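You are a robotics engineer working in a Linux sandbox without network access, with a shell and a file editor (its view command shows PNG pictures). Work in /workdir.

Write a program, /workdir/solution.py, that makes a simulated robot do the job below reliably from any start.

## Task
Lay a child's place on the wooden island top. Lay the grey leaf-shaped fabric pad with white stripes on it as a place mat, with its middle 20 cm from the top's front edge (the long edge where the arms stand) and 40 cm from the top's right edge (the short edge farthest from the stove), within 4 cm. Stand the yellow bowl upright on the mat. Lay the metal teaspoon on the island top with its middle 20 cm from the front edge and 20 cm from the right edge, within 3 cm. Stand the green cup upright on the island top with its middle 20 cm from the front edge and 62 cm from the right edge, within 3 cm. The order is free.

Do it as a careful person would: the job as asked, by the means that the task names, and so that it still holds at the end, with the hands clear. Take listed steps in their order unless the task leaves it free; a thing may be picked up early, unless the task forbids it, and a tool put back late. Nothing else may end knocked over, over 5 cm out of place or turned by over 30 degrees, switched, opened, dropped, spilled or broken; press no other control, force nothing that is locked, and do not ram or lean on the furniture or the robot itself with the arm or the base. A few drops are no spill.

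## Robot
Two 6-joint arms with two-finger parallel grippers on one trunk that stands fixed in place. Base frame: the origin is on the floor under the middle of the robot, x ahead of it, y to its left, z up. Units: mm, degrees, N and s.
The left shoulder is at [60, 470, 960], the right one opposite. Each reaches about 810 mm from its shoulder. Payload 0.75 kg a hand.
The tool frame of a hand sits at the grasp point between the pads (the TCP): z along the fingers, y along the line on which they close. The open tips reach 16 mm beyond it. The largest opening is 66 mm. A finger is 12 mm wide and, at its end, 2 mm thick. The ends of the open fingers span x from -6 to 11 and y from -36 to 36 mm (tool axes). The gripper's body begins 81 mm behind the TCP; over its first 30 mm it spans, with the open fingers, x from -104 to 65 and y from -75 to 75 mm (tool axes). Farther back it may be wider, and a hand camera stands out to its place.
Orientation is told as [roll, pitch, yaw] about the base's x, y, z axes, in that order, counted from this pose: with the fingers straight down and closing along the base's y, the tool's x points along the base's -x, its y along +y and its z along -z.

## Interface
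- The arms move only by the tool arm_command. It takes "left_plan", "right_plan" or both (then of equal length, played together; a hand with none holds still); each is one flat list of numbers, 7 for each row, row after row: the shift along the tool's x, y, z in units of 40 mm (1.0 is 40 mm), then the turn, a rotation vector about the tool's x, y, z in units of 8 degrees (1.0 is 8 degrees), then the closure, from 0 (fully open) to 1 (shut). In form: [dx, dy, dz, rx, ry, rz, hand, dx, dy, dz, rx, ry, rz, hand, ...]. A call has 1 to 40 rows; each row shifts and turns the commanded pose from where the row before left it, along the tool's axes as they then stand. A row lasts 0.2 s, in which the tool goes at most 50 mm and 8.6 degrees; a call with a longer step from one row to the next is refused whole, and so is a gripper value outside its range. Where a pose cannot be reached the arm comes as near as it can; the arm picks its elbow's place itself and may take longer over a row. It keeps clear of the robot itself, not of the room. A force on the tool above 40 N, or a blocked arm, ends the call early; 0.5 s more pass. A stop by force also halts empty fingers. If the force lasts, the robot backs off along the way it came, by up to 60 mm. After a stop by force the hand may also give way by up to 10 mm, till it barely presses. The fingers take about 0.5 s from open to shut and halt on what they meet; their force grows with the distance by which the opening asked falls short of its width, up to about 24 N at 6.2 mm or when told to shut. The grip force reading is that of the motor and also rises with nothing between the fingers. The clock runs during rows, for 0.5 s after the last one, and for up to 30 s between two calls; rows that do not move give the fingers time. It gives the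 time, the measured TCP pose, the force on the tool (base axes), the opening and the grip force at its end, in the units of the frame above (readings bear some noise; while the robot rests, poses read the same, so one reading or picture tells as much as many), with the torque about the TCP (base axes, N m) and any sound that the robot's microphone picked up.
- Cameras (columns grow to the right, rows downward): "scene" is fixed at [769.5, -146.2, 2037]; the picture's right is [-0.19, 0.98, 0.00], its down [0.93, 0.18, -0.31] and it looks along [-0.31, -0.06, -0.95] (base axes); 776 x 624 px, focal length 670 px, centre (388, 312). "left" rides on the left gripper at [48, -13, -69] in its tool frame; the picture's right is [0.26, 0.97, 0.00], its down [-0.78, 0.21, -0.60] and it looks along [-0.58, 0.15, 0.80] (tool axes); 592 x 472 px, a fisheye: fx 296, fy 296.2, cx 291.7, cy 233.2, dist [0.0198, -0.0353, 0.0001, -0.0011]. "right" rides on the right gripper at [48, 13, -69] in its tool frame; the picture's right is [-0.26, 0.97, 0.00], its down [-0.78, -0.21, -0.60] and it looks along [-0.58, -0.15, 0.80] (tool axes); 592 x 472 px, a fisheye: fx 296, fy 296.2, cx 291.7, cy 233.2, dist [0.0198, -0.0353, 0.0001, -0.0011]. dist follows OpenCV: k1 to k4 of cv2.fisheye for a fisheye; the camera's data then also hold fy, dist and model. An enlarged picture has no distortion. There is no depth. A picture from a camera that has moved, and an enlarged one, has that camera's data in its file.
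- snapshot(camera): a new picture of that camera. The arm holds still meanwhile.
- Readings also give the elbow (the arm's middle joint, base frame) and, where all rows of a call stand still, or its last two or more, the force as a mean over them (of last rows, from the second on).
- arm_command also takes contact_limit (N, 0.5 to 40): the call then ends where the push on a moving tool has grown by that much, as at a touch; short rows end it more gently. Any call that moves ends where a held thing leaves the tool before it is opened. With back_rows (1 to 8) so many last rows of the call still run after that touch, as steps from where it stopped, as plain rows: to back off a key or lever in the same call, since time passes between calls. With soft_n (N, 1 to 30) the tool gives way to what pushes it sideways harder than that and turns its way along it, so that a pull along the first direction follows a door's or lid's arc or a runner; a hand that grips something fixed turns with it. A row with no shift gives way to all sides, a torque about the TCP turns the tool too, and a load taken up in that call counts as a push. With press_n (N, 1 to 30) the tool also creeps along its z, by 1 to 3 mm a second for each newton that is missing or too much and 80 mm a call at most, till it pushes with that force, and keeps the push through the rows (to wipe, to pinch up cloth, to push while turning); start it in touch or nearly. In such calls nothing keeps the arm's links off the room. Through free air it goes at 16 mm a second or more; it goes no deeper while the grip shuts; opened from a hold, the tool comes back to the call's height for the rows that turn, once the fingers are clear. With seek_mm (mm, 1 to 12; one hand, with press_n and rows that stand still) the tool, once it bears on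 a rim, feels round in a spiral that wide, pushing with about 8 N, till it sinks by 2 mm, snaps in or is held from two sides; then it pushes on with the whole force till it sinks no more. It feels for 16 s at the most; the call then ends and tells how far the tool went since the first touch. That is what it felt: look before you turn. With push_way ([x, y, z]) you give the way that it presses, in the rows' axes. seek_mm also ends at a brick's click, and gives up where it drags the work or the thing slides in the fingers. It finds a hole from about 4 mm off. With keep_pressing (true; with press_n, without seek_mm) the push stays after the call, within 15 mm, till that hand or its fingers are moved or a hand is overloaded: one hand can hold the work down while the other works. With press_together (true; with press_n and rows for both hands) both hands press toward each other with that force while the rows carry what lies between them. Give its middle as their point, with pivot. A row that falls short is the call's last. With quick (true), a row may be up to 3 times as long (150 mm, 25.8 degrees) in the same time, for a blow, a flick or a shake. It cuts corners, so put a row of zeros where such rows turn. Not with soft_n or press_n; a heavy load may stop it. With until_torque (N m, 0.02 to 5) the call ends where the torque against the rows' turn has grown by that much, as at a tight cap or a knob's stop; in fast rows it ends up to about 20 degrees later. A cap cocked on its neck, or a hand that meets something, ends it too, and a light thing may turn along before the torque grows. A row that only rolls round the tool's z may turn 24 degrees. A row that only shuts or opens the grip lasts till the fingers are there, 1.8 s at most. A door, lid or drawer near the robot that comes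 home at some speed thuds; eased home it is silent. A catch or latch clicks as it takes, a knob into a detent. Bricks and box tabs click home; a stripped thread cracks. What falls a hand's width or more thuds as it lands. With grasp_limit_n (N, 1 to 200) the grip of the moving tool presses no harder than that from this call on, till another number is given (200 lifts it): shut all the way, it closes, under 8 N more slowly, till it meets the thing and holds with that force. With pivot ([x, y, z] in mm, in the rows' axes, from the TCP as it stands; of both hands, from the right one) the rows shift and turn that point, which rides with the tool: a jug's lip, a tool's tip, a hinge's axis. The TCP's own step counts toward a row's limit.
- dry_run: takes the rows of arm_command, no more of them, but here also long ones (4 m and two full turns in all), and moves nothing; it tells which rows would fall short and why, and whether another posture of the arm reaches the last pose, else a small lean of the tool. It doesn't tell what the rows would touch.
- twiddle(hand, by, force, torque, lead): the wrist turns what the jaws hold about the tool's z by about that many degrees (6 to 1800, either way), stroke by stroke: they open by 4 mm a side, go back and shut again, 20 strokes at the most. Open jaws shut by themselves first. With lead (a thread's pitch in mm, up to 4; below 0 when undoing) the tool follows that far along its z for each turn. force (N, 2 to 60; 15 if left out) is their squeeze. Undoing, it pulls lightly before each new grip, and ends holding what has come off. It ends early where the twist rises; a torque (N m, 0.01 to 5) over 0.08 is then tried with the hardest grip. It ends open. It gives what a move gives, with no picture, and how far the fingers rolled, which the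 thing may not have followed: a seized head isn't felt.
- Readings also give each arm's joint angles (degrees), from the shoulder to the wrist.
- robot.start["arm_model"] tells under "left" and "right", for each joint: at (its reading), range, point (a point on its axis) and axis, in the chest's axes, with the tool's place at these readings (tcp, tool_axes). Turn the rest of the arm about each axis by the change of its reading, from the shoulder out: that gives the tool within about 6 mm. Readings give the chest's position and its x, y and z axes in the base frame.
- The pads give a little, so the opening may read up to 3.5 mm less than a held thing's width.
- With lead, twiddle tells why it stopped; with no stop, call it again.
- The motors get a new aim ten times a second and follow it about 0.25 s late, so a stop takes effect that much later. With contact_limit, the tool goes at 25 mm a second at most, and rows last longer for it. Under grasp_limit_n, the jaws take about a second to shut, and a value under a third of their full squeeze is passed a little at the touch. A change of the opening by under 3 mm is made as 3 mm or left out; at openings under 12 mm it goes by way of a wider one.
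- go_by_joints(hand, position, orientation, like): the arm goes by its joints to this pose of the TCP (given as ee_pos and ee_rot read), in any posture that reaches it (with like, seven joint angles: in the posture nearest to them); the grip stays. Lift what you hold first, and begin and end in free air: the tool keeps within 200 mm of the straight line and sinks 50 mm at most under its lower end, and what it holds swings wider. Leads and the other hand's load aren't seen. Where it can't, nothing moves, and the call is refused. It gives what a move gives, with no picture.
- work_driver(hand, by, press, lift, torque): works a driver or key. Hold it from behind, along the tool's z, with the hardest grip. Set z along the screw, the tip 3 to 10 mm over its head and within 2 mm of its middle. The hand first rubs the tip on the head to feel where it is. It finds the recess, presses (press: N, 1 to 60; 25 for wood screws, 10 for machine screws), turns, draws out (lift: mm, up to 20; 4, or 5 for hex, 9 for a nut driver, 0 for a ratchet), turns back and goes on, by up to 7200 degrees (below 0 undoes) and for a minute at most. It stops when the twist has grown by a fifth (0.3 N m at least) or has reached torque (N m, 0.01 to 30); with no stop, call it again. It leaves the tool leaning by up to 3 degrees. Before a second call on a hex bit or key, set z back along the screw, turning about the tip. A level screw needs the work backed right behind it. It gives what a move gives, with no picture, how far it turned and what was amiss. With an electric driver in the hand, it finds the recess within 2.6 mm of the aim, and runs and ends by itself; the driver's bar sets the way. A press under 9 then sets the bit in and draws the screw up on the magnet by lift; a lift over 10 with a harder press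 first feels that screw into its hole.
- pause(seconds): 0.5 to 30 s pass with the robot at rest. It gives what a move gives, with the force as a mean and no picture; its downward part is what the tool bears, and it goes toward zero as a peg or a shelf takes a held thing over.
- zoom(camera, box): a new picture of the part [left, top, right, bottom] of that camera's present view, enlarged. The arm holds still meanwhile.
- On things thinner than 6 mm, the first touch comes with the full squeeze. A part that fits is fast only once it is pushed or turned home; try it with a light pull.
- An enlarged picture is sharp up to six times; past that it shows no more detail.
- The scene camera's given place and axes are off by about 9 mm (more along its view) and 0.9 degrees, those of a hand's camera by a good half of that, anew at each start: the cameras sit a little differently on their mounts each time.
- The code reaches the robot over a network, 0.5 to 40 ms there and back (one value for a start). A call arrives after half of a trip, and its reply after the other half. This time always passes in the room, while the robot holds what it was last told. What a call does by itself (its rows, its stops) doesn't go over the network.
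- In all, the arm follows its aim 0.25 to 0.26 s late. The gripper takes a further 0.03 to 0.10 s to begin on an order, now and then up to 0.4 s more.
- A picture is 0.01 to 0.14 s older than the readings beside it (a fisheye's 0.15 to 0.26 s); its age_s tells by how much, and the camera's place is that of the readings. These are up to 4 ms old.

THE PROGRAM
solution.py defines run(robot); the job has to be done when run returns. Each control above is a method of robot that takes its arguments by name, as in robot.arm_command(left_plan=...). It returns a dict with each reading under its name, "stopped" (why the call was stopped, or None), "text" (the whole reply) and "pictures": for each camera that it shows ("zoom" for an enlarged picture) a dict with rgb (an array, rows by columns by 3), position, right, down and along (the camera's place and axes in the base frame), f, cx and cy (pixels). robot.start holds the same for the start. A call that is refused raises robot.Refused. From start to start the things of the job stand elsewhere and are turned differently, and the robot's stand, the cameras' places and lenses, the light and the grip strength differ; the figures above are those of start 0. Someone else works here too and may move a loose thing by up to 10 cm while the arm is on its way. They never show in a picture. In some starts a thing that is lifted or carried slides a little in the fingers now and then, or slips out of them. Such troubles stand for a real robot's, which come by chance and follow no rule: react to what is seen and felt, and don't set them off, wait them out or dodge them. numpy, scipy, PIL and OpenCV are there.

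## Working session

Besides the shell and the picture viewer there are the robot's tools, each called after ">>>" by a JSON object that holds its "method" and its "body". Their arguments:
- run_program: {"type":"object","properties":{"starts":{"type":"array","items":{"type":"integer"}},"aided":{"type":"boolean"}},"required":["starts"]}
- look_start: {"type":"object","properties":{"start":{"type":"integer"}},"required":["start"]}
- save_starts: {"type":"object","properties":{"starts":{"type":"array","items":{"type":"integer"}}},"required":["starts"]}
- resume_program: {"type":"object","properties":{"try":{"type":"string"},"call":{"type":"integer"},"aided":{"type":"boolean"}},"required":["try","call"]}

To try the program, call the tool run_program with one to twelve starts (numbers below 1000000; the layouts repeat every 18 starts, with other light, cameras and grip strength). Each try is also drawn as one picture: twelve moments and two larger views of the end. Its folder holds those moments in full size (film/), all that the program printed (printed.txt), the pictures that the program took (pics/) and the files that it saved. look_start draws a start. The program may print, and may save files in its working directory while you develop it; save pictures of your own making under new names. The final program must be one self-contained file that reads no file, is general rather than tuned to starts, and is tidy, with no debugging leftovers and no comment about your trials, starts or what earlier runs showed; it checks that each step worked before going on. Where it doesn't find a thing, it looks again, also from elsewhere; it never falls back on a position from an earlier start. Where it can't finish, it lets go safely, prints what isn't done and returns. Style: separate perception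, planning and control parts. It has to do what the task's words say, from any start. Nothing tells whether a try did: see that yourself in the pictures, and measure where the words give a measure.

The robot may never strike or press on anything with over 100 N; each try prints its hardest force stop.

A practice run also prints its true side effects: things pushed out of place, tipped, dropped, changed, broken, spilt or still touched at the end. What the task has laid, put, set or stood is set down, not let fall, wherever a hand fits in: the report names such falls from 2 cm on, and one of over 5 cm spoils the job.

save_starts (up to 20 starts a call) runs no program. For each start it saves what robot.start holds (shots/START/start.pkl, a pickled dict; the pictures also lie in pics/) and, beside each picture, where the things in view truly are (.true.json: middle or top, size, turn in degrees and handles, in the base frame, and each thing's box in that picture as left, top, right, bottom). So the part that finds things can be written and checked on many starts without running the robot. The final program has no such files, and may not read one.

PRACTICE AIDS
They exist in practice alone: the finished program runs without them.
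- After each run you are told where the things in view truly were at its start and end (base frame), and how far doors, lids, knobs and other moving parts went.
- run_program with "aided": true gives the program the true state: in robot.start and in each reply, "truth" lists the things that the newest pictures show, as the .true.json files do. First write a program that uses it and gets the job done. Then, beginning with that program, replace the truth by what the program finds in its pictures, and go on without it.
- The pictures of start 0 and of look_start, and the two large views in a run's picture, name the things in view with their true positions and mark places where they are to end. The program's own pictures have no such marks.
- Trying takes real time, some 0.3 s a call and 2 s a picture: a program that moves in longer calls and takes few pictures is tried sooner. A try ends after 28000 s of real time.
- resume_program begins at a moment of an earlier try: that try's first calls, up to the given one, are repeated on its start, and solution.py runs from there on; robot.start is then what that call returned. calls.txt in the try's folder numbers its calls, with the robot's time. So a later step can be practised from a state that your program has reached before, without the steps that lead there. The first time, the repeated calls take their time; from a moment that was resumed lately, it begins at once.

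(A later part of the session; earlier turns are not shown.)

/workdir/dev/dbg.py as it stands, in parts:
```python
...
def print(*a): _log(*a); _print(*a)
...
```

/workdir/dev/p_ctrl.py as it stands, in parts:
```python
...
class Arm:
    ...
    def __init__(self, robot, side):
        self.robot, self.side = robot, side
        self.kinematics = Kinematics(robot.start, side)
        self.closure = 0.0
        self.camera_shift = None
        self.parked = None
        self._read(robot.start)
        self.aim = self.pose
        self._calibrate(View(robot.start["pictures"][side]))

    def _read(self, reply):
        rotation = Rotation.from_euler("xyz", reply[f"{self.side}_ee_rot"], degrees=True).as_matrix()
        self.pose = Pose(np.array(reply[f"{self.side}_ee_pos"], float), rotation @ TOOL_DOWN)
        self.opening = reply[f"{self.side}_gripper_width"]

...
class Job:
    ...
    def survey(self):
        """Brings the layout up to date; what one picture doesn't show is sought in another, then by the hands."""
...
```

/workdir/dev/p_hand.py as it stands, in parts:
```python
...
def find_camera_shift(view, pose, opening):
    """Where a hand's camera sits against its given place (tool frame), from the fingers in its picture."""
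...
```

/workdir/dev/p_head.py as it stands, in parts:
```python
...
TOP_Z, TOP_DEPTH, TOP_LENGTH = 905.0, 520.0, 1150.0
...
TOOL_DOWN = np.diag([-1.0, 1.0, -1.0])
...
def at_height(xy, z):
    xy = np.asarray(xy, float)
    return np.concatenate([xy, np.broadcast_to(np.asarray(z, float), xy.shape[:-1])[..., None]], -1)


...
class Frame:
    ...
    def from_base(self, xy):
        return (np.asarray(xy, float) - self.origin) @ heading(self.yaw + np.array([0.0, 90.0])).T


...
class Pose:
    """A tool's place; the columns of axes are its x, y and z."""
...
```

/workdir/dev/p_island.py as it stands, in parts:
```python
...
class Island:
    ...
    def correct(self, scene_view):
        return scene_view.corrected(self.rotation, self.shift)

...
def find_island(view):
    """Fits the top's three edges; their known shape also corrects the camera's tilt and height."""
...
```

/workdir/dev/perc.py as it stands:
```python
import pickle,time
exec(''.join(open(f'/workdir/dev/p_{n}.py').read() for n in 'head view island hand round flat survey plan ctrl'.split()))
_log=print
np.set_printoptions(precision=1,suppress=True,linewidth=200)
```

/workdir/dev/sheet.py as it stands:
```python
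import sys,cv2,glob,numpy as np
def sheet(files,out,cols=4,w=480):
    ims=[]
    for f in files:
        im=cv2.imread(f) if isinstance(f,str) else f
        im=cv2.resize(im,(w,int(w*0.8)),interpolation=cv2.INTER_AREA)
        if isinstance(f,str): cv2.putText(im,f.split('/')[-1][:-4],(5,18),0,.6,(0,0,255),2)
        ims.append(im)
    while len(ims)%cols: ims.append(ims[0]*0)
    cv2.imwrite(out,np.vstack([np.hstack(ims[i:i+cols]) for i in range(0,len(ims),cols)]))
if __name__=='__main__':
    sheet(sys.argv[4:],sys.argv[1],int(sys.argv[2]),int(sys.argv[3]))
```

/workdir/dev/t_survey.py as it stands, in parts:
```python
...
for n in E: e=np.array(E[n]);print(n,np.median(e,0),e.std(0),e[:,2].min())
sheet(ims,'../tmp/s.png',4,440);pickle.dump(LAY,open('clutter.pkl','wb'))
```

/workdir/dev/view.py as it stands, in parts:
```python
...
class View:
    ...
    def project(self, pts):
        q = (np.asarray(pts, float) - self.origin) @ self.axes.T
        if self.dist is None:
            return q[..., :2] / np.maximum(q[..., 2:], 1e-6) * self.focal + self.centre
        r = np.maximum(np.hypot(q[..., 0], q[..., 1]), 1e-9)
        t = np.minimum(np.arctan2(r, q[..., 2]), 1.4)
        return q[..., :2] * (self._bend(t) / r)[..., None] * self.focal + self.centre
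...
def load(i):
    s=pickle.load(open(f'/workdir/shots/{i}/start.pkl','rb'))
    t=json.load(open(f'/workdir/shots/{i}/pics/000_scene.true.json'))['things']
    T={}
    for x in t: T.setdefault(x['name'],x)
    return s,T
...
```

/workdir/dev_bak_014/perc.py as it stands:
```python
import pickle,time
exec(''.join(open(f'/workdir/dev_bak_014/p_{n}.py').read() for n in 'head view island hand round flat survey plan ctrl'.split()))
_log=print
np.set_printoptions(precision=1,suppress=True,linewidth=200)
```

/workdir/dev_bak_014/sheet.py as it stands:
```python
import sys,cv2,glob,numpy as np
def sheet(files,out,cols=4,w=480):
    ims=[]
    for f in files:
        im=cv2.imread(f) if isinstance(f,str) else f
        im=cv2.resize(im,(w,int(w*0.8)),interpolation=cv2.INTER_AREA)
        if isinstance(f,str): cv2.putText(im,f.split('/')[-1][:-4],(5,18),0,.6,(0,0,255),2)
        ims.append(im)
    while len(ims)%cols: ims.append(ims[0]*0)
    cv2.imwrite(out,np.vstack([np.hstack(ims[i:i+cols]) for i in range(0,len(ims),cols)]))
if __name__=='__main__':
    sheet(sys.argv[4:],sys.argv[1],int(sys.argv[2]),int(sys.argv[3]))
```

View /workdir/runs/016_start115/film.png

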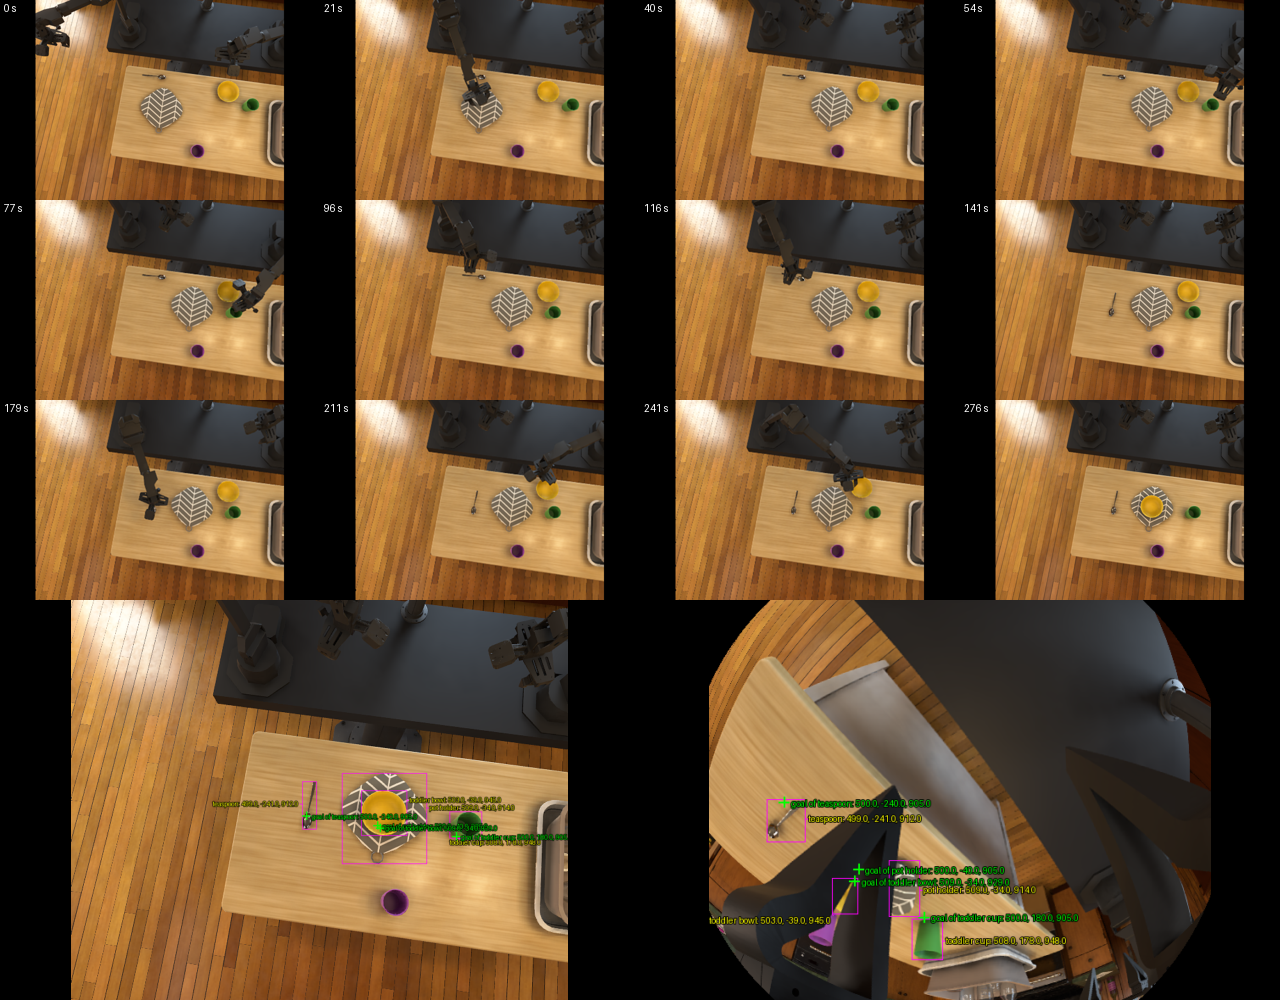

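>>> {"method": "run_program", "body": {"starts": [120,121,122,123,124,125,1003,2047,31416,77777,250001,987654]}}

```text
start 120: the program ran to its end; ended at 177 s after 117 calls; force stops 0; side effects: none; picture: runs/017_start120/film.png
truly, at the start (base frame, mm): pot holder middle [490.0, -200.0, 914.0], turned 90.0 degrees; island top top [510.0, -40.0, 905.0], turned 90.0 degrees; toddler bowl middle [381.0, 161.0, 928.0], turned 96.0 degrees; teaspoon middle [296.0, -214.0, 912.0], turned 90.0 degrees; toddler cup middle [394.0, 290.0, 948.0], turned -87.0 degrees; baby bottle middle [442.0, 465.0, 980.0], turned -30.0 degrees; toddler cup middle [680.0, 10.0, 948.0], turned 90.0 degrees
truly, at the end (base frame, mm): pot holder middle [458.0, -40.0, 914.0], turned 88.0 degrees; island top top [510.0, -40.0, 905.0], turned 90.0 degrees; toddler bowl middle [449.0, -37.0, 946.0], turned 66.0 degrees; teaspoon middle [462.0, -241.0, 912.0], turned -1.0 degrees; toddler cup middle [452.0, 179.0, 948.0], turned -126.0 degrees; baby bottle middle [442.0, 465.0, 980.0], turned -30.0 degrees
Done: the mat is 4 mm from its goal.
Done: the bowl is 7 mm from its goal.
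Done: the cup is 1 mm from its goal.
Done: the spoon is 14 mm from its goal.

start 121: the program ran to its end; ended at 226 s after 153 calls; force stops 0; side effects: none; picture: runs/017_start121/film.png
truly, at the start (base frame, mm): pot holder middle [540.0, -250.0, 914.0], turned 90.0 degrees; island top top [560.0, -90.0, 905.0], turned 90.0 degrees; toddler bowl middle [443.0, 110.0, 928.0], turned -173.0 degrees; teaspoon middle [356.0, -314.0, 912.0], turned 90.0 degrees; toddler cup middle [347.0, 230.0, 948.0], turned -96.0 degrees; baby bottle middle [492.0, 415.0, 980.0], turned -30.0 degrees
truly, at the end (base frame, mm): pot holder middle [517.0, -84.0, 914.0], turned 89.0 degrees; island top top [560.0, -90.0, 905.0], turned 90.0 degrees; toddler bowl middle [500.0, -81.0, 945.0], turned 167.0 degrees; teaspoon middle [494.0, -286.0, 912.0], turned 0.0 degrees; toddler cup middle [498.0, 126.0, 948.0], turned -101.0 degrees; baby bottle middle [492.0, 415.0, 980.0], turned -30.0 degrees
Done: the mat is 6 mm from its goal.
Done: the bowl is 9 mm from its goal.
Done: the cup is 4 mm from its goal.
Done: the spoon is 6 mm from its goal.

start 122: the program ran to its end; ended at 284 s after 191 calls; force stops 0; side effects: none; picture: runs/017_start122/film.png
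truly, at the start (base frame, mm): pot holder middle [540.0, -200.0, 914.0], turned 90.0 degrees; island top top [560.0, -40.0, 905.0], turned 90.0 degrees; toddler bowl middle [397.0, 180.0, 928.0], turned -52.0 degrees; teaspoon middle [342.0, -237.0, 912.0], turned 90.0 degrees; toddler cup middle [549.0, 237.0, 948.0], turned 159.0 degrees
truly, at the end (base frame, mm): pot holder middle [507.0, -38.0, 914.0], turned 86.0 degrees; island top top [560.0, -40.0, 905.0], turned 90.0 degrees; toddler bowl middle [499.0, -40.0, 945.0], turned -59.0 degrees; teaspoon middle [497.0, -242.0, 912.0], turned 1.0 degrees; toddler cup middle [501.0, 177.0, 948.0], turned 163.0 degrees
Starting over with the cup: the cup isn't where it was.
Done: the mat is 7 mm from its goal.
Done: the bowl is 10 mm from its goal.
Done: the cup is 2 mm from its goal.
Done: the spoon is 3 mm from its goal.

start 123: the program ran to its end; ended at 179 s after 117 calls; force stops 0; side effects: none; picture: runs/017_start123/film.png
truly, at the start (base frame, mm): pot holder middle [491.0, -199.0, 914.0], turned 90.0 degrees; island top top [510.0, -40.0, 905.0], turned 90.0 degrees; toddler bowl middle [340.0, 150.0, 928.0], turned 90.0 degrees; teaspoon middle [331.0, -348.0, 912.0], turned 90.0 degrees; toddler cup middle [303.0, 272.0, 948.0], turned 176.0 degrees; baby bottle middle [442.0, 465.0, 980.0], turned -30.0 degrees; toddler cup middle [680.0, 10.0, 948.0], turned 90.0 degrees
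truly, at the end (base frame, mm): pot holder middle [458.0, -40.0, 914.0], turned 89.0 degrees; island top top [510.0, -40.0, 905.0], turned 90.0 degrees; toddler bowl middle [445.0, -49.0, 945.0], turned 27.0 degrees; teaspoon middle [452.0, -241.0, 912.0], turned 0.0 degrees; toddler cup middle [455.0, 180.0, 948.0], turned 178.0 degrees; baby bottle middle [442.0, 465.0, 980.0], turned -30.0 degrees
Done: the mat is 6 mm from its goal.
Done: the bowl is 14 mm from its goal.
Done: the cup is 3 mm from its goal.
Done: the spoon is 2 mm from its goal.

start 124: the program ran to its end; ended at 195 s after 126 calls; force stops 0; side effects: none; picture: runs/017_start124/film.png
truly, at the start (base frame, mm): pot holder middle [490.0, -150.0, 914.0], turned 90.0 degrees; island top top [510.0, 10.0, 905.0], turned 90.0 degrees; toddler bowl middle [391.0, 210.0, 928.0], turned 5.0 degrees; teaspoon middle [282.0, -210.0, 912.0], turned 90.0 degrees; toddler cup middle [405.0, 334.0, 948.0], turned 3.0 degrees; baby bottle middle [442.0, 515.0, 980.0], turned -30.0 degrees; toddler cup middle [680.0, 60.0, 948.0], turned 90.0 degrees; bottle teat ring middle [513.0, 508.0, 940.0], turned 90.0 degrees
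truly, at the end (base frame, mm): pot holder middle [464.0, 18.0, 914.0], turned 89.0 degrees; island top top [510.0, 10.0, 905.0], turned 90.0 degrees; toddler bowl middle [454.0, 14.0, 946.0], turned -24.0 degrees; teaspoon middle [446.0, -188.0, 912.0], turned -3.0 degrees; toddler cup middle [450.0, 229.0, 948.0], turned 9.0 degrees
Starting over with the spoon: the right hand doesn't see the spoon.
Done: the mat is 10 mm from its goal.
Done: the bowl is 9 mm from its goal.
Done: the cup is 2 mm from its goal.
Done: the spoon is 4 mm from its goal.

start 125: the program ran to its end; ended at 240 s after 155 calls; force stops 0; side effects: none; picture: runs/017_start125/film.png
truly, at the start (base frame, mm): pot holder middle [490.0, -200.0, 914.0], turned 90.0 degrees; island top top [510.0, -40.0, 905.0], turned 90.0 degrees; toddler bowl middle [361.0, 161.0, 928.0], turned -74.0 degrees; teaspoon middle [284.0, -167.0, 912.0], turned 90.0 degrees; toddler cup middle [353.0, 295.0, 948.0], turned -170.0 degrees; baby bottle middle [442.0, 465.0, 980.0], turned -30.0 degrees; toddler cup middle [680.0, 10.0, 948.0], turned 90.0 degrees
truly, at the end (base frame, mm): pot holder middle [455.0, -37.0, 914.0], turned 89.0 degrees; island top top [510.0, -40.0, 905.0], turned 90.0 degrees; toddler bowl middle [443.0, -30.0, 945.0], turned -107.0 degrees; teaspoon middle [447.0, -243.0, 912.0], turned 1.0 degrees; toddler cup middle [453.0, 179.0, 948.0], turned 164.0 degrees; baby bottle middle [442.0, 465.0, 980.0], turned -30.0 degrees
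Starting over with the bowl: the bowl isn't where it was.
Done: the mat is 8 mm from its goal.
Done: the bowl is 9 mm from its goal.
Done: the cup is 2 mm from its goal.
Done: the spoon is 4 mm from its goal.

start 1003: the program ran to its end; ended at 229 s after 153 calls; force stops 0; side effects: none; picture: runs/017_start1003/film.png
truly, at the start (base frame, mm): pot holder middle [540.0, -250.0, 914.0], turned 90.0 degrees; island top top [560.0, -90.0, 905.0], turned 90.0 degrees; toddler bowl middle [443.0, 110.0, 928.0], turned -173.0 degrees; teaspoon middle [356.0, -314.0, 912.0], turned 90.0 degrees; toddler cup middle [347.0, 230.0, 948.0], turned -96.0 degrees; baby bottle middle [492.0, 415.0, 980.0], turned -30.0 degrees
truly, at the end (base frame, mm): pot holder middle [519.0, -93.0, 915.0], turned 89.0 degrees; island top top [560.0, -90.0, 905.0], turned 90.0 degrees; toddler bowl middle [500.0, -86.0, 945.0], turned 168.0 degrees; teaspoon middle [497.0, -287.0, 912.0], turned 0.0 degrees; toddler cup middle [504.0, 128.0, 948.0], turned -100.0 degrees; baby bottle middle [492.0, 415.0, 980.0], turned -30.0 degrees
Done: the mat is 5 mm from its goal.
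Done: the bowl is 10 mm from its goal.
Done: the cup is 4 mm from its goal.
Done: the spoon is 4 mm from its goal.

start 2047: the program ran to its end; ended at 228 s after 153 calls; force stops 0; side effects: none; picture: runs/017_start2047/film.png
truly, at the start (base frame, mm): pot holder middle [541.0, -249.0, 914.0], turned 90.0 degrees; island top top [560.0, -90.0, 905.0], turned 90.0 degrees; toddler bowl middle [443.0, 110.0, 928.0], turned -173.0 degrees; teaspoon middle [356.0, -314.0, 912.0], turned 90.0 degrees; toddler cup middle [347.0, 230.0, 948.0], turned -96.0 degrees; baby bottle middle [492.0, 415.0, 980.0], turned -30.0 degrees
truly, at the end (base frame, mm): pot holder middle [512.0, -85.0, 915.0], turned 90.0 degrees; island top top [560.0, -90.0, 905.0], turned 90.0 degrees; toddler bowl middle [483.0, -87.0, 944.0], turned -161.0 degrees; teaspoon middle [497.0, -287.0, 912.0], turned 2.0 degrees; toddler cup middle [497.0, 122.0, 948.0], turned -99.0 degrees; baby bottle middle [492.0, 415.0, 980.0], turned -30.0 degrees
Done: the mat is 2 mm from its goal.
Done: the bowl is 18 mm from its goal.
Done: the cup is 7 mm from its goal.
Done: the spoon is 4 mm from its goal.

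start 31416: the program ran to its end; ended at 243 s after 158 calls; force stops 0; side effects: none; picture: runs/017_start31416/film.png
truly, at the start (base frame, mm): pot holder middle [491.0, -199.0, 914.0], turned 90.0 degrees; island top top [510.0, -40.0, 905.0], turned 90.0 degrees; toddler bowl middle [403.0, 168.0, 928.0], turned -1.0 degrees; teaspoon middle [324.0, -379.0, 912.0], turned 90.0 degrees; toddler cup middle [433.0, 281.0, 948.0], turned -16.0 degrees; toddler cup middle [680.0, 10.0, 948.0], turned 90.0 degrees; baby bottle middle [442.0, 465.0, 980.0], turned -30.0 degrees
truly, at the end (base frame, mm): pot holder middle [459.0, -38.0, 915.0], turned 90.0 degrees; island top top [510.0, -40.0, 905.0], turned 90.0 degrees; toddler bowl middle [435.0, -45.0, 945.0], turned -43.0 degrees; teaspoon middle [452.0, -242.0, 912.0], turned -1.0 degrees; toddler cup middle [453.0, 176.0, 948.0], turned -59.0 degrees; baby bottle middle [442.0, 465.0, 980.0], turned -30.0 degrees
Starting over with the bowl: the bowl isn't where it was.
Done: the mat is 6 mm from its goal.
Done: the bowl is 15 mm from its goal.
Done: the cup is 4 mm from its goal.
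Done: the spoon is 4 mm from its goal.

start 77777: the program ran to its end; ended at 177 s after 118 calls; force stops 0; side effects: none; picture: runs/017_start77777/film.png
truly, at the start (base frame, mm): pot holder middle [490.0, -200.0, 914.0], turned 90.0 degrees; island top top [510.0, -40.0, 905.0], turned 90.0 degrees; toddler bowl middle [361.0, 161.0, 928.0], turned -74.0 degrees; teaspoon middle [284.0, -167.0, 912.0], turned 90.0 degrees; toddler cup middle [353.0, 295.0, 948.0], turned -170.0 degrees; baby bottle middle [442.0, 465.0, 980.0], turned -30.0 degrees; toddler cup middle [680.0, 10.0, 948.0], turned 90.0 degrees
truly, at the end (base frame, mm): pot holder middle [463.0, -41.0, 915.0], turned 87.0 degrees; island top top [510.0, -40.0, 905.0], turned 90.0 degrees; toddler bowl middle [440.0, -52.0, 944.0], turned -142.0 degrees; teaspoon middle [462.0, -245.0, 912.0], turned -1.0 degrees; toddler cup middle [452.0, 174.0, 948.0], turned 147.0 degrees; baby bottle middle [442.0, 465.0, 980.0], turned -30.0 degrees
Done: the mat is 3 mm from its goal.
Done: the bowl is 19 mm from its goal.
Done: the cup is 4 mm from its goal.
Done: the spoon is 13 mm from its goal.

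start 250001: the program ran to its end; ended at 180 s after 118 calls; force stops 0; side effects: none; picture: runs/017_start250001/film.png
truly, at the start (base frame, mm): pot holder middle [491.0, -199.0, 914.0], turned 90.0 degrees; island top top [510.0, -40.0, 905.0], turned 90.0 degrees; toddler bowl middle [361.0, 161.0, 928.0], turned -74.0 degrees; teaspoon middle [284.0, -167.0, 912.0], turned 90.0 degrees; toddler cup middle [353.0, 295.0, 948.0], turned -170.0 degrees; baby bottle middle [442.0, 465.0, 980.0], turned -30.0 degrees; toddler cup middle [680.0, 10.0, 948.0], turned 90.0 degrees
truly, at the end (base frame, mm): pot holder middle [459.0, -37.0, 915.0], turned 90.0 degrees; island top top [510.0, -40.0, 905.0], turned 90.0 degrees; toddler bowl middle [442.0, -46.0, 945.0], turned -141.0 degrees; teaspoon middle [461.0, -249.0, 912.0], turned -2.0 degrees; toddler cup middle [453.0, 181.0, 948.0], turned 169.0 degrees; baby bottle middle [442.0, 465.0, 980.0], turned -30.0 degrees
Done: the mat is 6 mm from its goal.
Done: the bowl is 11 mm from its goal.
Done: the cup is 2 mm from its goal.
Done: the spoon is 14 mm from its goal.

start 987654: the program ran to its end; ended at 179 s after 117 calls; force stops 0; side effects: none; picture: runs/017_start987654/film.png
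truly, at the start (base frame, mm): pot holder middle [491.0, -199.0, 914.0], turned 90.0 degrees; island top top [510.0, -40.0, 905.0], turned 90.0 degrees; toddler bowl middle [381.0, 161.0, 928.0], turned 96.0 degrees; teaspoon middle [296.0, -214.0, 912.0], turned 90.0 degrees; toddler cup middle [394.0, 290.0, 948.0], turned -87.0 degrees; baby bottle middle [442.0, 465.0, 980.0], turned -30.0 degrees
truly, at the end (base frame, mm): pot holder middle [458.0, -40.0, 914.0], turned 90.0 degrees; island top top [510.0, -40.0, 905.0], turned 90.0 degrees; toddler bowl middle [450.0, -36.0, 946.0], turned 54.0 degrees; teaspoon middle [458.0, -244.0, 912.0], turned -2.0 degrees; toddler cup middle [452.0, 179.0, 948.0], turned -124.0 degrees; baby bottle middle [442.0, 465.0, 980.0], turned -30.0 degrees
Done: the mat is 6 mm from its goal.
Done: the bowl is 9 mm from its goal.
Done: the cup is 2 mm from its goal.
Done: the spoon is 10 mm from its goal.
```

>>> {"method": "save_starts", "body": {"starts": [500,501,502,503,504,505,506,507,508,509,510,511,512,513,514,515,516,517,518,519]}}

```text
shots/500: start.pkl, pics/000_scene.true.json, pics/000_right.true.json, pics/000_left.true.json
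shots/501: start.pkl, pics/000_scene.true.json, pics/000_right.true.json, pics/000_left.true.json
shots/502: start.pkl, pics/000_scene.true.json, pics/000_right.true.json, pics/000_left.true.json
shots/503: start.pkl, pics/000_scene.true.json, pics/000_right.true.json, pics/000_left.true.json
shots/504: start.pkl, pics/000_scene.true.json, pics/000_right.true.json, pics/000_left.true.json
shots/505: start.pkl, pics/000_scene.true.json, pics/000_right.true.json, pics/000_left.true.json
shots/506: start.pkl, pics/000_scene.true.json, pics/000_right.true.json, pics/000_left.true.json
shots/507: start.pkl, pics/000_scene.true.json, pics/000_right.true.json, pics/000_left.true.json
shots/508: start.pkl, pics/000_scene.true.json, pics/000_right.true.json, pics/000_left.true.json
shots/509: start.pkl, pics/000_scene.true.json, pics/000_right.true.json, pics/000_left.true.json
shots/510: start.pkl, pics/000_scene.true.json, pics/000_right.true.json, pics/000_left.true.json
shots/511: start.pkl, pics/000_scene.true.json, pics/000_right.true.json, pics/000_left.true.json
shots/512: start.pkl, pics/000_scene.true.json, pics/000_right.true.json, pics/000_left.true.json
shots/513: start.pkl, pics/000_scene.true.json, pics/000_right.true.json, pics/000_left.true.json
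shots/514: start.pkl, pics/000_scene.true.json, pics/000_right.true.json, pics/000_left.true.json
shots/515: start.pkl, pics/000_scene.true.json, pics/000_right.true.json, pics/000_left.true.json
shots/516: start.pkl, pics/000_scene.true.json, pics/000_right.true.json, pics/000_left.true.json
shots/517: start.pkl, pics/000_scene.true.json, pics/000_right.true.json, pics/000_left.true.json
shots/518: start.pkl, pics/000_scene.true.json, pics/000_right.true.json, pics/000_left.true.json
shots/519: start.pkl, pics/000_scene.true.json, pics/000_right.true.json, pics/000_left.true.json
```

>>> {"method": "save_starts", "body": {"starts": [520,521,522,523,524,525,526,527,528,529,530,531,532,533,534,535,536,537,538,539]}}

```text
shots/520: start.pkl, pics/000_scene.true.json, pics/000_right.true.json, pics/000_left.true.json
shots/521: start.pkl, pics/000_scene.true.json, pics/000_right.true.json, pics/000_left.true.json
shots/522: start.pkl, pics/000_scene.true.json, pics/000_right.true.json, pics/000_left.true.json
shots/523: start.pkl, pics/000_scene.true.json, pics/000_right.true.json, pics/000_left.true.json
shots/524: start.pkl, pics/000_scene.true.json, pics/000_right.true.json, pics/000_left.true.json
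shots/525: start.pkl, pics/000_scene.true.json, pics/000_right.true.json, pics/000_left.true.json
shots/526: start.pkl, pics/000_scene.true.json, pics/000_right.true.json, pics/000_left.true.json
shots/527: start.pkl, pics/000_scene.true.json, pics/000_right.true.json, pics/000_left.true.json
shots/528: start.pkl, pics/000_scene.true.json, pics/000_right.true.json, pics/000_left.true.json
shots/529: start.pkl, pics/000_scene.true.json, pics/000_right.true.json, pics/000_left.true.json
shots/530: start.pkl, pics/000_scene.true.json, pics/000_right.true.json, pics/000_left.true.json
shots/531: start.pkl, pics/000_scene.true.json, pics/000_right.true.json, pics/000_left.true.json
shots/532: start.pkl, pics/000_scene.true.json, pics/000_right.true.json, pics/000_left.true.json
shots/533: start.pkl, pics/000_scene.true.json, pics/000_right.true.json, pics/000_left.true.json
shots/534: start.pkl, pics/000_scene.true.json, pics/000_right.true.json, pics/000_left.true.json
shots/535: start.pkl, pics/000_scene.true.json, pics/000_right.true.json, pics/000_left.true.json
shots/536: start.pkl, pics/000_scene.true.json, pics/000_right.true.json, pics/000_left.true.json
shots/537: start.pkl, pics/000_scene.true.json, pics/000_right.true.json, pics/000_left.true.json
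shots/538: start.pkl, pics/000_scene.true.json, pics/000_right.true.json, pics/000_left.true.json
shots/539: start.pkl, pics/000_scene.true.json, pics/000_right.true.json, pics/000_left.true.json
```

>>> {"method": "save_starts", "body": {"starts": [540,541,542,543,544,545,546,547,548,549,550,551,552,553,554,555,556,557,558,559]}}

```text
shots/540: start.pkl, pics/000_scene.true.json, pics/000_right.true.json, pics/000_left.true.json
shots/541: start.pkl, pics/000_scene.true.json, pics/000_right.true.json, pics/000_left.true.json
shots/542: start.pkl, pics/000_scene.true.json, pics/000_right.true.json, pics/000_left.true.json
shots/543: start.pkl, pics/000_scene.true.json, pics/000_right.true.json, pics/000_left.true.json
shots/544: start.pkl, pics/000_scene.true.json, pics/000_right.true.json, pics/000_left.true.json
shots/545: start.pkl, pics/000_scene.true.json, pics/000_right.true.json, pics/000_left.true.json
shots/546: start.pkl, pics/000_scene.true.json, pics/000_right.true.json, pics/000_left.true.json
shots/547: start.pkl, pics/000_scene.true.json, pics/000_right.true.json, pics/000_left.true.json
shots/548: start.pkl, pics/000_scene.true.json, pics/000_right.true.json, pics/000_left.true.json
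shots/549: start.pkl, pics/000_scene.true.json, pics/000_right.true.json, pics/000_left.true.json
shots/550: start.pkl, pics/000_scene.true.json, pics/000_right.true.json, pics/000_left.true.json
shots/551: start.pkl, pics/000_scene.true.json, pics/000_right.true.json, pics/000_left.true.json
shots/552: start.pkl, pics/000_scene.true.json, pics/000_right.true.json, pics/000_left.true.json
shots/553: start.pkl, pics/000_scene.true.json, pics/000_right.true.json, pics/000_left.true.json
shots/554: start.pkl, pics/000_scene.true.json, pics/000_right.true.json, pics/000_left.true.json
shots/555: start.pkl, pics/000_scene.true.json, pics/000_right.true.json, pics/000_left.true.json
shots/556: start.pkl, pics/000_scene.true.json, pics/000_right.true.json, pics/000_left.true.json
shots/557: start.pkl, pics/000_scene.true.json, pics/000_right.true.json, pics/000_left.true.json
shots/558: start.pkl, pics/000_scene.true.json, pics/000_right.true.json, pics/000_left.true.json
shots/559: start.pkl, pics/000_scene.true.json, pics/000_right.true.json, pics/000_left.true.json
```

>>> {"method": "save_starts", "body": {"starts": [560,561,562,563,564,565,566,567,568,569,570,571,572,573,574,575,576,577,578,579]}}

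```text
shots/560: start.pkl, pics/000_scene.true.json, pics/000_right.true.json, pics/000_left.true.json
shots/561: start.pkl, pics/000_scene.true.json, pics/000_right.true.json, pics/000_left.true.json
shots/562: start.pkl, pics/000_scene.true.json, pics/000_right.true.json, pics/000_left.true.json
shots/563: start.pkl, pics/000_scene.true.json, pics/000_right.true.json, pics/000_left.true.json
shots/564: start.pkl, pics/000_scene.true.json, pics/000_right.true.json, pics/000_left.true.json
shots/565: start.pkl, pics/000_scene.true.json, pics/000_right.true.json, pics/000_left.true.json
shots/566: start.pkl, pics/000_scene.true.json, pics/000_right.true.json, pics/000_left.true.json
shots/567: start.pkl, pics/000_scene.true.json, pics/000_right.true.json, pics/000_left.true.json
shots/568: start.pkl, pics/000_scene.true.json, pics/000_right.true.json, pics/000_left.true.json
shots/569: start.pkl, pics/000_scene.true.json, pics/000_right.true.json, pics/000_left.true.json
shots/570: start.pkl, pics/000_scene.true.json, pics/000_right.true.json, pics/000_left.true.json
shots/571: start.pkl, pics/000_scene.true.json, pics/000_right.true.json, pics/000_left.true.json
shots/572: start.pkl, pics/000_scene.true.json, pics/000_right.true.json, pics/000_left.true.json
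shots/573: start.pkl, pics/000_scene.true.json, pics/000_right.true.json, pics/000_left.true.json
shots/574: start.pkl, pics/000_scene.true.json, pics/000_right.true.json, pics/000_left.true.json
shots/575: start.pkl, pics/000_scene.true.json, pics/000_right.true.json, pics/000_left.true.json
shots/576: start.pkl, pics/000_scene.true.json, pics/000_right.true.json, pics/000_left.true.json
shots/577: start.pkl, pics/000_scene.true.json, pics/000_right.true.json, pics/000_left.true.json
shots/578: start.pkl, pics/000_scene.true.json, pics/000_right.true.json, pics/000_left.true.json
shots/579: start.pkl, pics/000_scene.true.json, pics/000_right.true.json, pics/000_left.true.json
```

>>> {"method": "save_starts", "body": {"starts": [580,581,582,583,584,585,586,587,588,589,590,591,592,593,594,595,596,597,598,599]}}

```text
shots/580: start.pkl, pics/000_scene.true.json, pics/000_right.true.json, pics/000_left.true.json
shots/581: start.pkl, pics/000_scene.true.json, pics/000_right.true.json, pics/000_left.true.json
shots/582: start.pkl, pics/000_scene.true.json, pics/000_right.true.json, pics/000_left.true.json
shots/583: start.pkl, pics/000_scene.true.json, pics/000_right.true.json, pics/000_left.true.json
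shots/584: start.pkl, pics/000_scene.true.json, pics/000_right.true.json, pics/000_left.true.json
shots/585: start.pkl, pics/000_scene.true.json, pics/000_right.true.json, pics/000_left.true.json
shots/586: start.pkl, pics/000_scene.true.json, pics/000_right.true.json, pics/000_left.true.json
shots/587: start.pkl, pics/000_scene.true.json, pics/000_right.true.json, pics/000_left.true.json
shots/588: start.pkl, pics/000_scene.true.json, pics/000_right.true.json, pics/000_left.true.json
shots/589: start.pkl, pics/000_scene.true.json, pics/000_right.true.json, pics/000_left.true.json
shots/590: start.pkl, pics/000_scene.true.json, pics/000_right.true.json, pics/000_left.true.json
shots/591: start.pkl, pics/000_scene.true.json, pics/000_right.true.json, pics/000_left.true.json
shots/592: start.pkl, pics/000_scene.true.json, pics/000_right.true.json, pics/000_left.true.json
shots/593: start.pkl, pics/000_scene.true.json, pics/000_right.true.json, pics/000_left.true.json
shots/594: start.pkl, pics/000_scene.true.json, pics/000_right.true.json, pics/000_left.true.json
shots/595: start.pkl, pics/000_scene.true.json, pics/000_right.true.json, pics/000_left.true.json
shots/596: start.pkl, pics/000_scene.true.json, pics/000_right.true.json, pics/000_left.true.json
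shots/597: start.pkl, pics/000_scene.true.json, pics/000_right.true.json, pics/000_left.true.json
shots/598: start.pkl, pics/000_scene.true.json, pics/000_right.true.json, pics/000_left.true.json
shots/599: start.pkl, pics/000_scene.true.json, pics/000_right.true.json, pics/000_left.true.json
```

```bash
cd /workdir/dev; nproc; cat > t_survey2.py <<'EOF'
import os; os.environ['OMP_NUM_THREADS']='1'; os.environ['OPENBLAS_NUM_THREADS']='1'
exec(open('perc.py').read())
cv2.setNumThreads(1)
import sys
from view import load
from sheet import sheet
from multiprocessing import Pool
TN={'mat':'pot holder','bowl':'toddler bowl','cup':'toddler cup','spoon':'teaspoon'}
def one(i):
    s,T=load(i); v=View(s['pictures']['scene']); im=s['pictures']['scene']['rgb'][...,::-1].copy(); cv2.putText(im,str(i),(10,40),0,1.3,(0,0,255),3)
    isl=find_island(v)
    if isl is None: return i,None,{},im,None
    if 'island top' not in T: return i,'notop',{},im,None
    c=np.array(T['island top']['top'][:2])-(260,400)
    L=survey(v,isl); E={}
    for n in TN:
        if n not in L.things or TN[n] not in T: E[n]=None; continue
        f=L.things[n]; E[n]=np.array([*(isl.frame.from_base(f.xy)-(np.array(T[TN[n]]['centre'][:2])-c)+((13,0) if n=='mat' else 0)),f.support*100])
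        cv2.circle(im,tuple(isl.correct(v).project(f.foot).astype(int)),5,(0,0,255),-1)
    for q in isl.correct(v).project(at_height(L.clutter,TOP_Z)): cv2.circle(im,tuple(q.astype(int)),2,(255,0,0),-1)
    cam=[find_camera_shift(View(s['pictures'][h]),Pose(np.array(s[h+'_ee_pos']),Rotation.from_euler('xyz',s[h+'_ee_rot'],degrees=True).as_matrix()@TOOL_DOWN),s[h+'_gripper_width']) for h in('left','right')]
    return i,np.array([*(isl.frame.origin-c),isl.frame.yaw]),E,im,cam
if __name__=='__main__':
    R=Pool().map(one,range(int(sys.argv[1]),int(sys.argv[2]))); bad=[]
    for i,o,E,im,cam in R:
        odd={n:e for n,e in E.items() if e is None or np.abs(e[:2]).max()>6.5}
        if o is None or isinstance(o,str) or odd: print(i,o,odd); bad.append(im)
        if cam and any(c is None for c in cam): print(i,'cam',cam)
    O=np.array([r[1] for r in R if isinstance(r[1],np.ndarray)]); print('origin',O.mean(0),O.std(0),np.abs(O).max(0))
    for n in TN:
        e=np.array([r[2][n] for r in R if r[2].get(n) is not None]); print(n,len(e),np.median(e,0),np.percentile(e[:,2],[0,5]))
    if bad: sheet(bad[:20],'../tmp/s.png',4,480)
    sheet([r[3] for r in R[:56]],'../tmp/s2.png',8,240)
EOF
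time python3 t_survey2.py 500 600
```

```text
2
501 [-12.   -3.6  -0.5] {'spoon': array([-63.7, 430.8,  48. ])}
502 [-1.2 -9.6  0.4] {'spoon': array([-4.2, 13.8, 61.3])}
505 [ 2.1 -2.2  0.8] {'cup': array([ 0.1,  8.3, 95.8])}
506 [  8.6 -18.9   0.4] {'spoon': array([-69.1, 316.3,  54.1])}
507 [21.  -2.9  0.1] {'spoon': array([ 2.4,  7.1, 55.6])}
513 [11.2 36.1 -0.3] {'bowl': array([-0.8, -7.2, 67.8]), 'cup': array([ -2.1, -10.1, 100. ])}
514 [-11.3  -2.2  -0.5] {'mat': array([-1.5,  6.5, 82.5])}
516 [ 5.8 -8.5 -0.6] {'spoon': array([-32.8, -52.4,  50.8])}
524 [-1.2 -9.1  0.4] {'spoon': array([-31.7, -20.3,  39.5])}
531 [-5.4  9.2  0.2] {'cup': array([ 0.9, 10. , 83.3])}
542 [-0.8  9.1 -0. ] {'spoon': array([-69.6,  69. ,  49.6])}
543 [ 6.1  2.2 -0.5] {'spoon': array([-26.2, 143.5,  58.6])}
552 [ 0.7 -6.7 -0.4] {'spoon': array([-34.4, 409.2,  42.7])}
555 [-1.4 79.9 -0.6] {'mat': array([ 13.2, -16.4,  64.2]), 'bowl': array([  5. , -32.6,  98. ]), 'cup': array([  0.2, -34.6,  92.8]), 'spoon': array([ 18.6, -10.4,  72.6])}
558 [-15.3  13.2  -0.7] {'spoon': array([14.7, 12. , 40.4])}
561 [-11.5  -0.8  -0.4] {'spoon': array([341. , 815.3,  54.9])}
568 [  0.  -15.2  -0.2] {'spoon': array([-38.6,  51. ,  55.8])}
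578 [-10.8   1.7  -0.7] {'spoon': array([-70.8,   6.6,  45.6])}
579 [  1.7 -10.5  -0.6] {'spoon': array([-0.6,  6.6, 53. ])}
589 [-8.2 -6.8 -0.2] {'spoon': array([120.3, 650.8,  41.4])}
593 [ -1.8 -23.5   0.3] {'mat': array([ 1. ,  6.9, 71.7])}
596 [-22.   -0.6  -1.2] {'spoon': array([-67.2,  75.8,  58.6])}
origin [-2.1 -2.5 -0. ] [10.5 11.8  0.5] [37.2 79.9  2. ]
mat 100 [ 0.1 -0.1 82.1] [62.5 71.5]
bowl 100 [ -0.3   1.1 100. ] [67.8 81.3]
cup 100 [ -1.8   2.4 100. ] [30.7 82.5]
spoon 100 [-0.2  1.6 72.2] [39.5 47.8]
real	2m26.797s
user	4m30.203s
sys	0m5.446s
```

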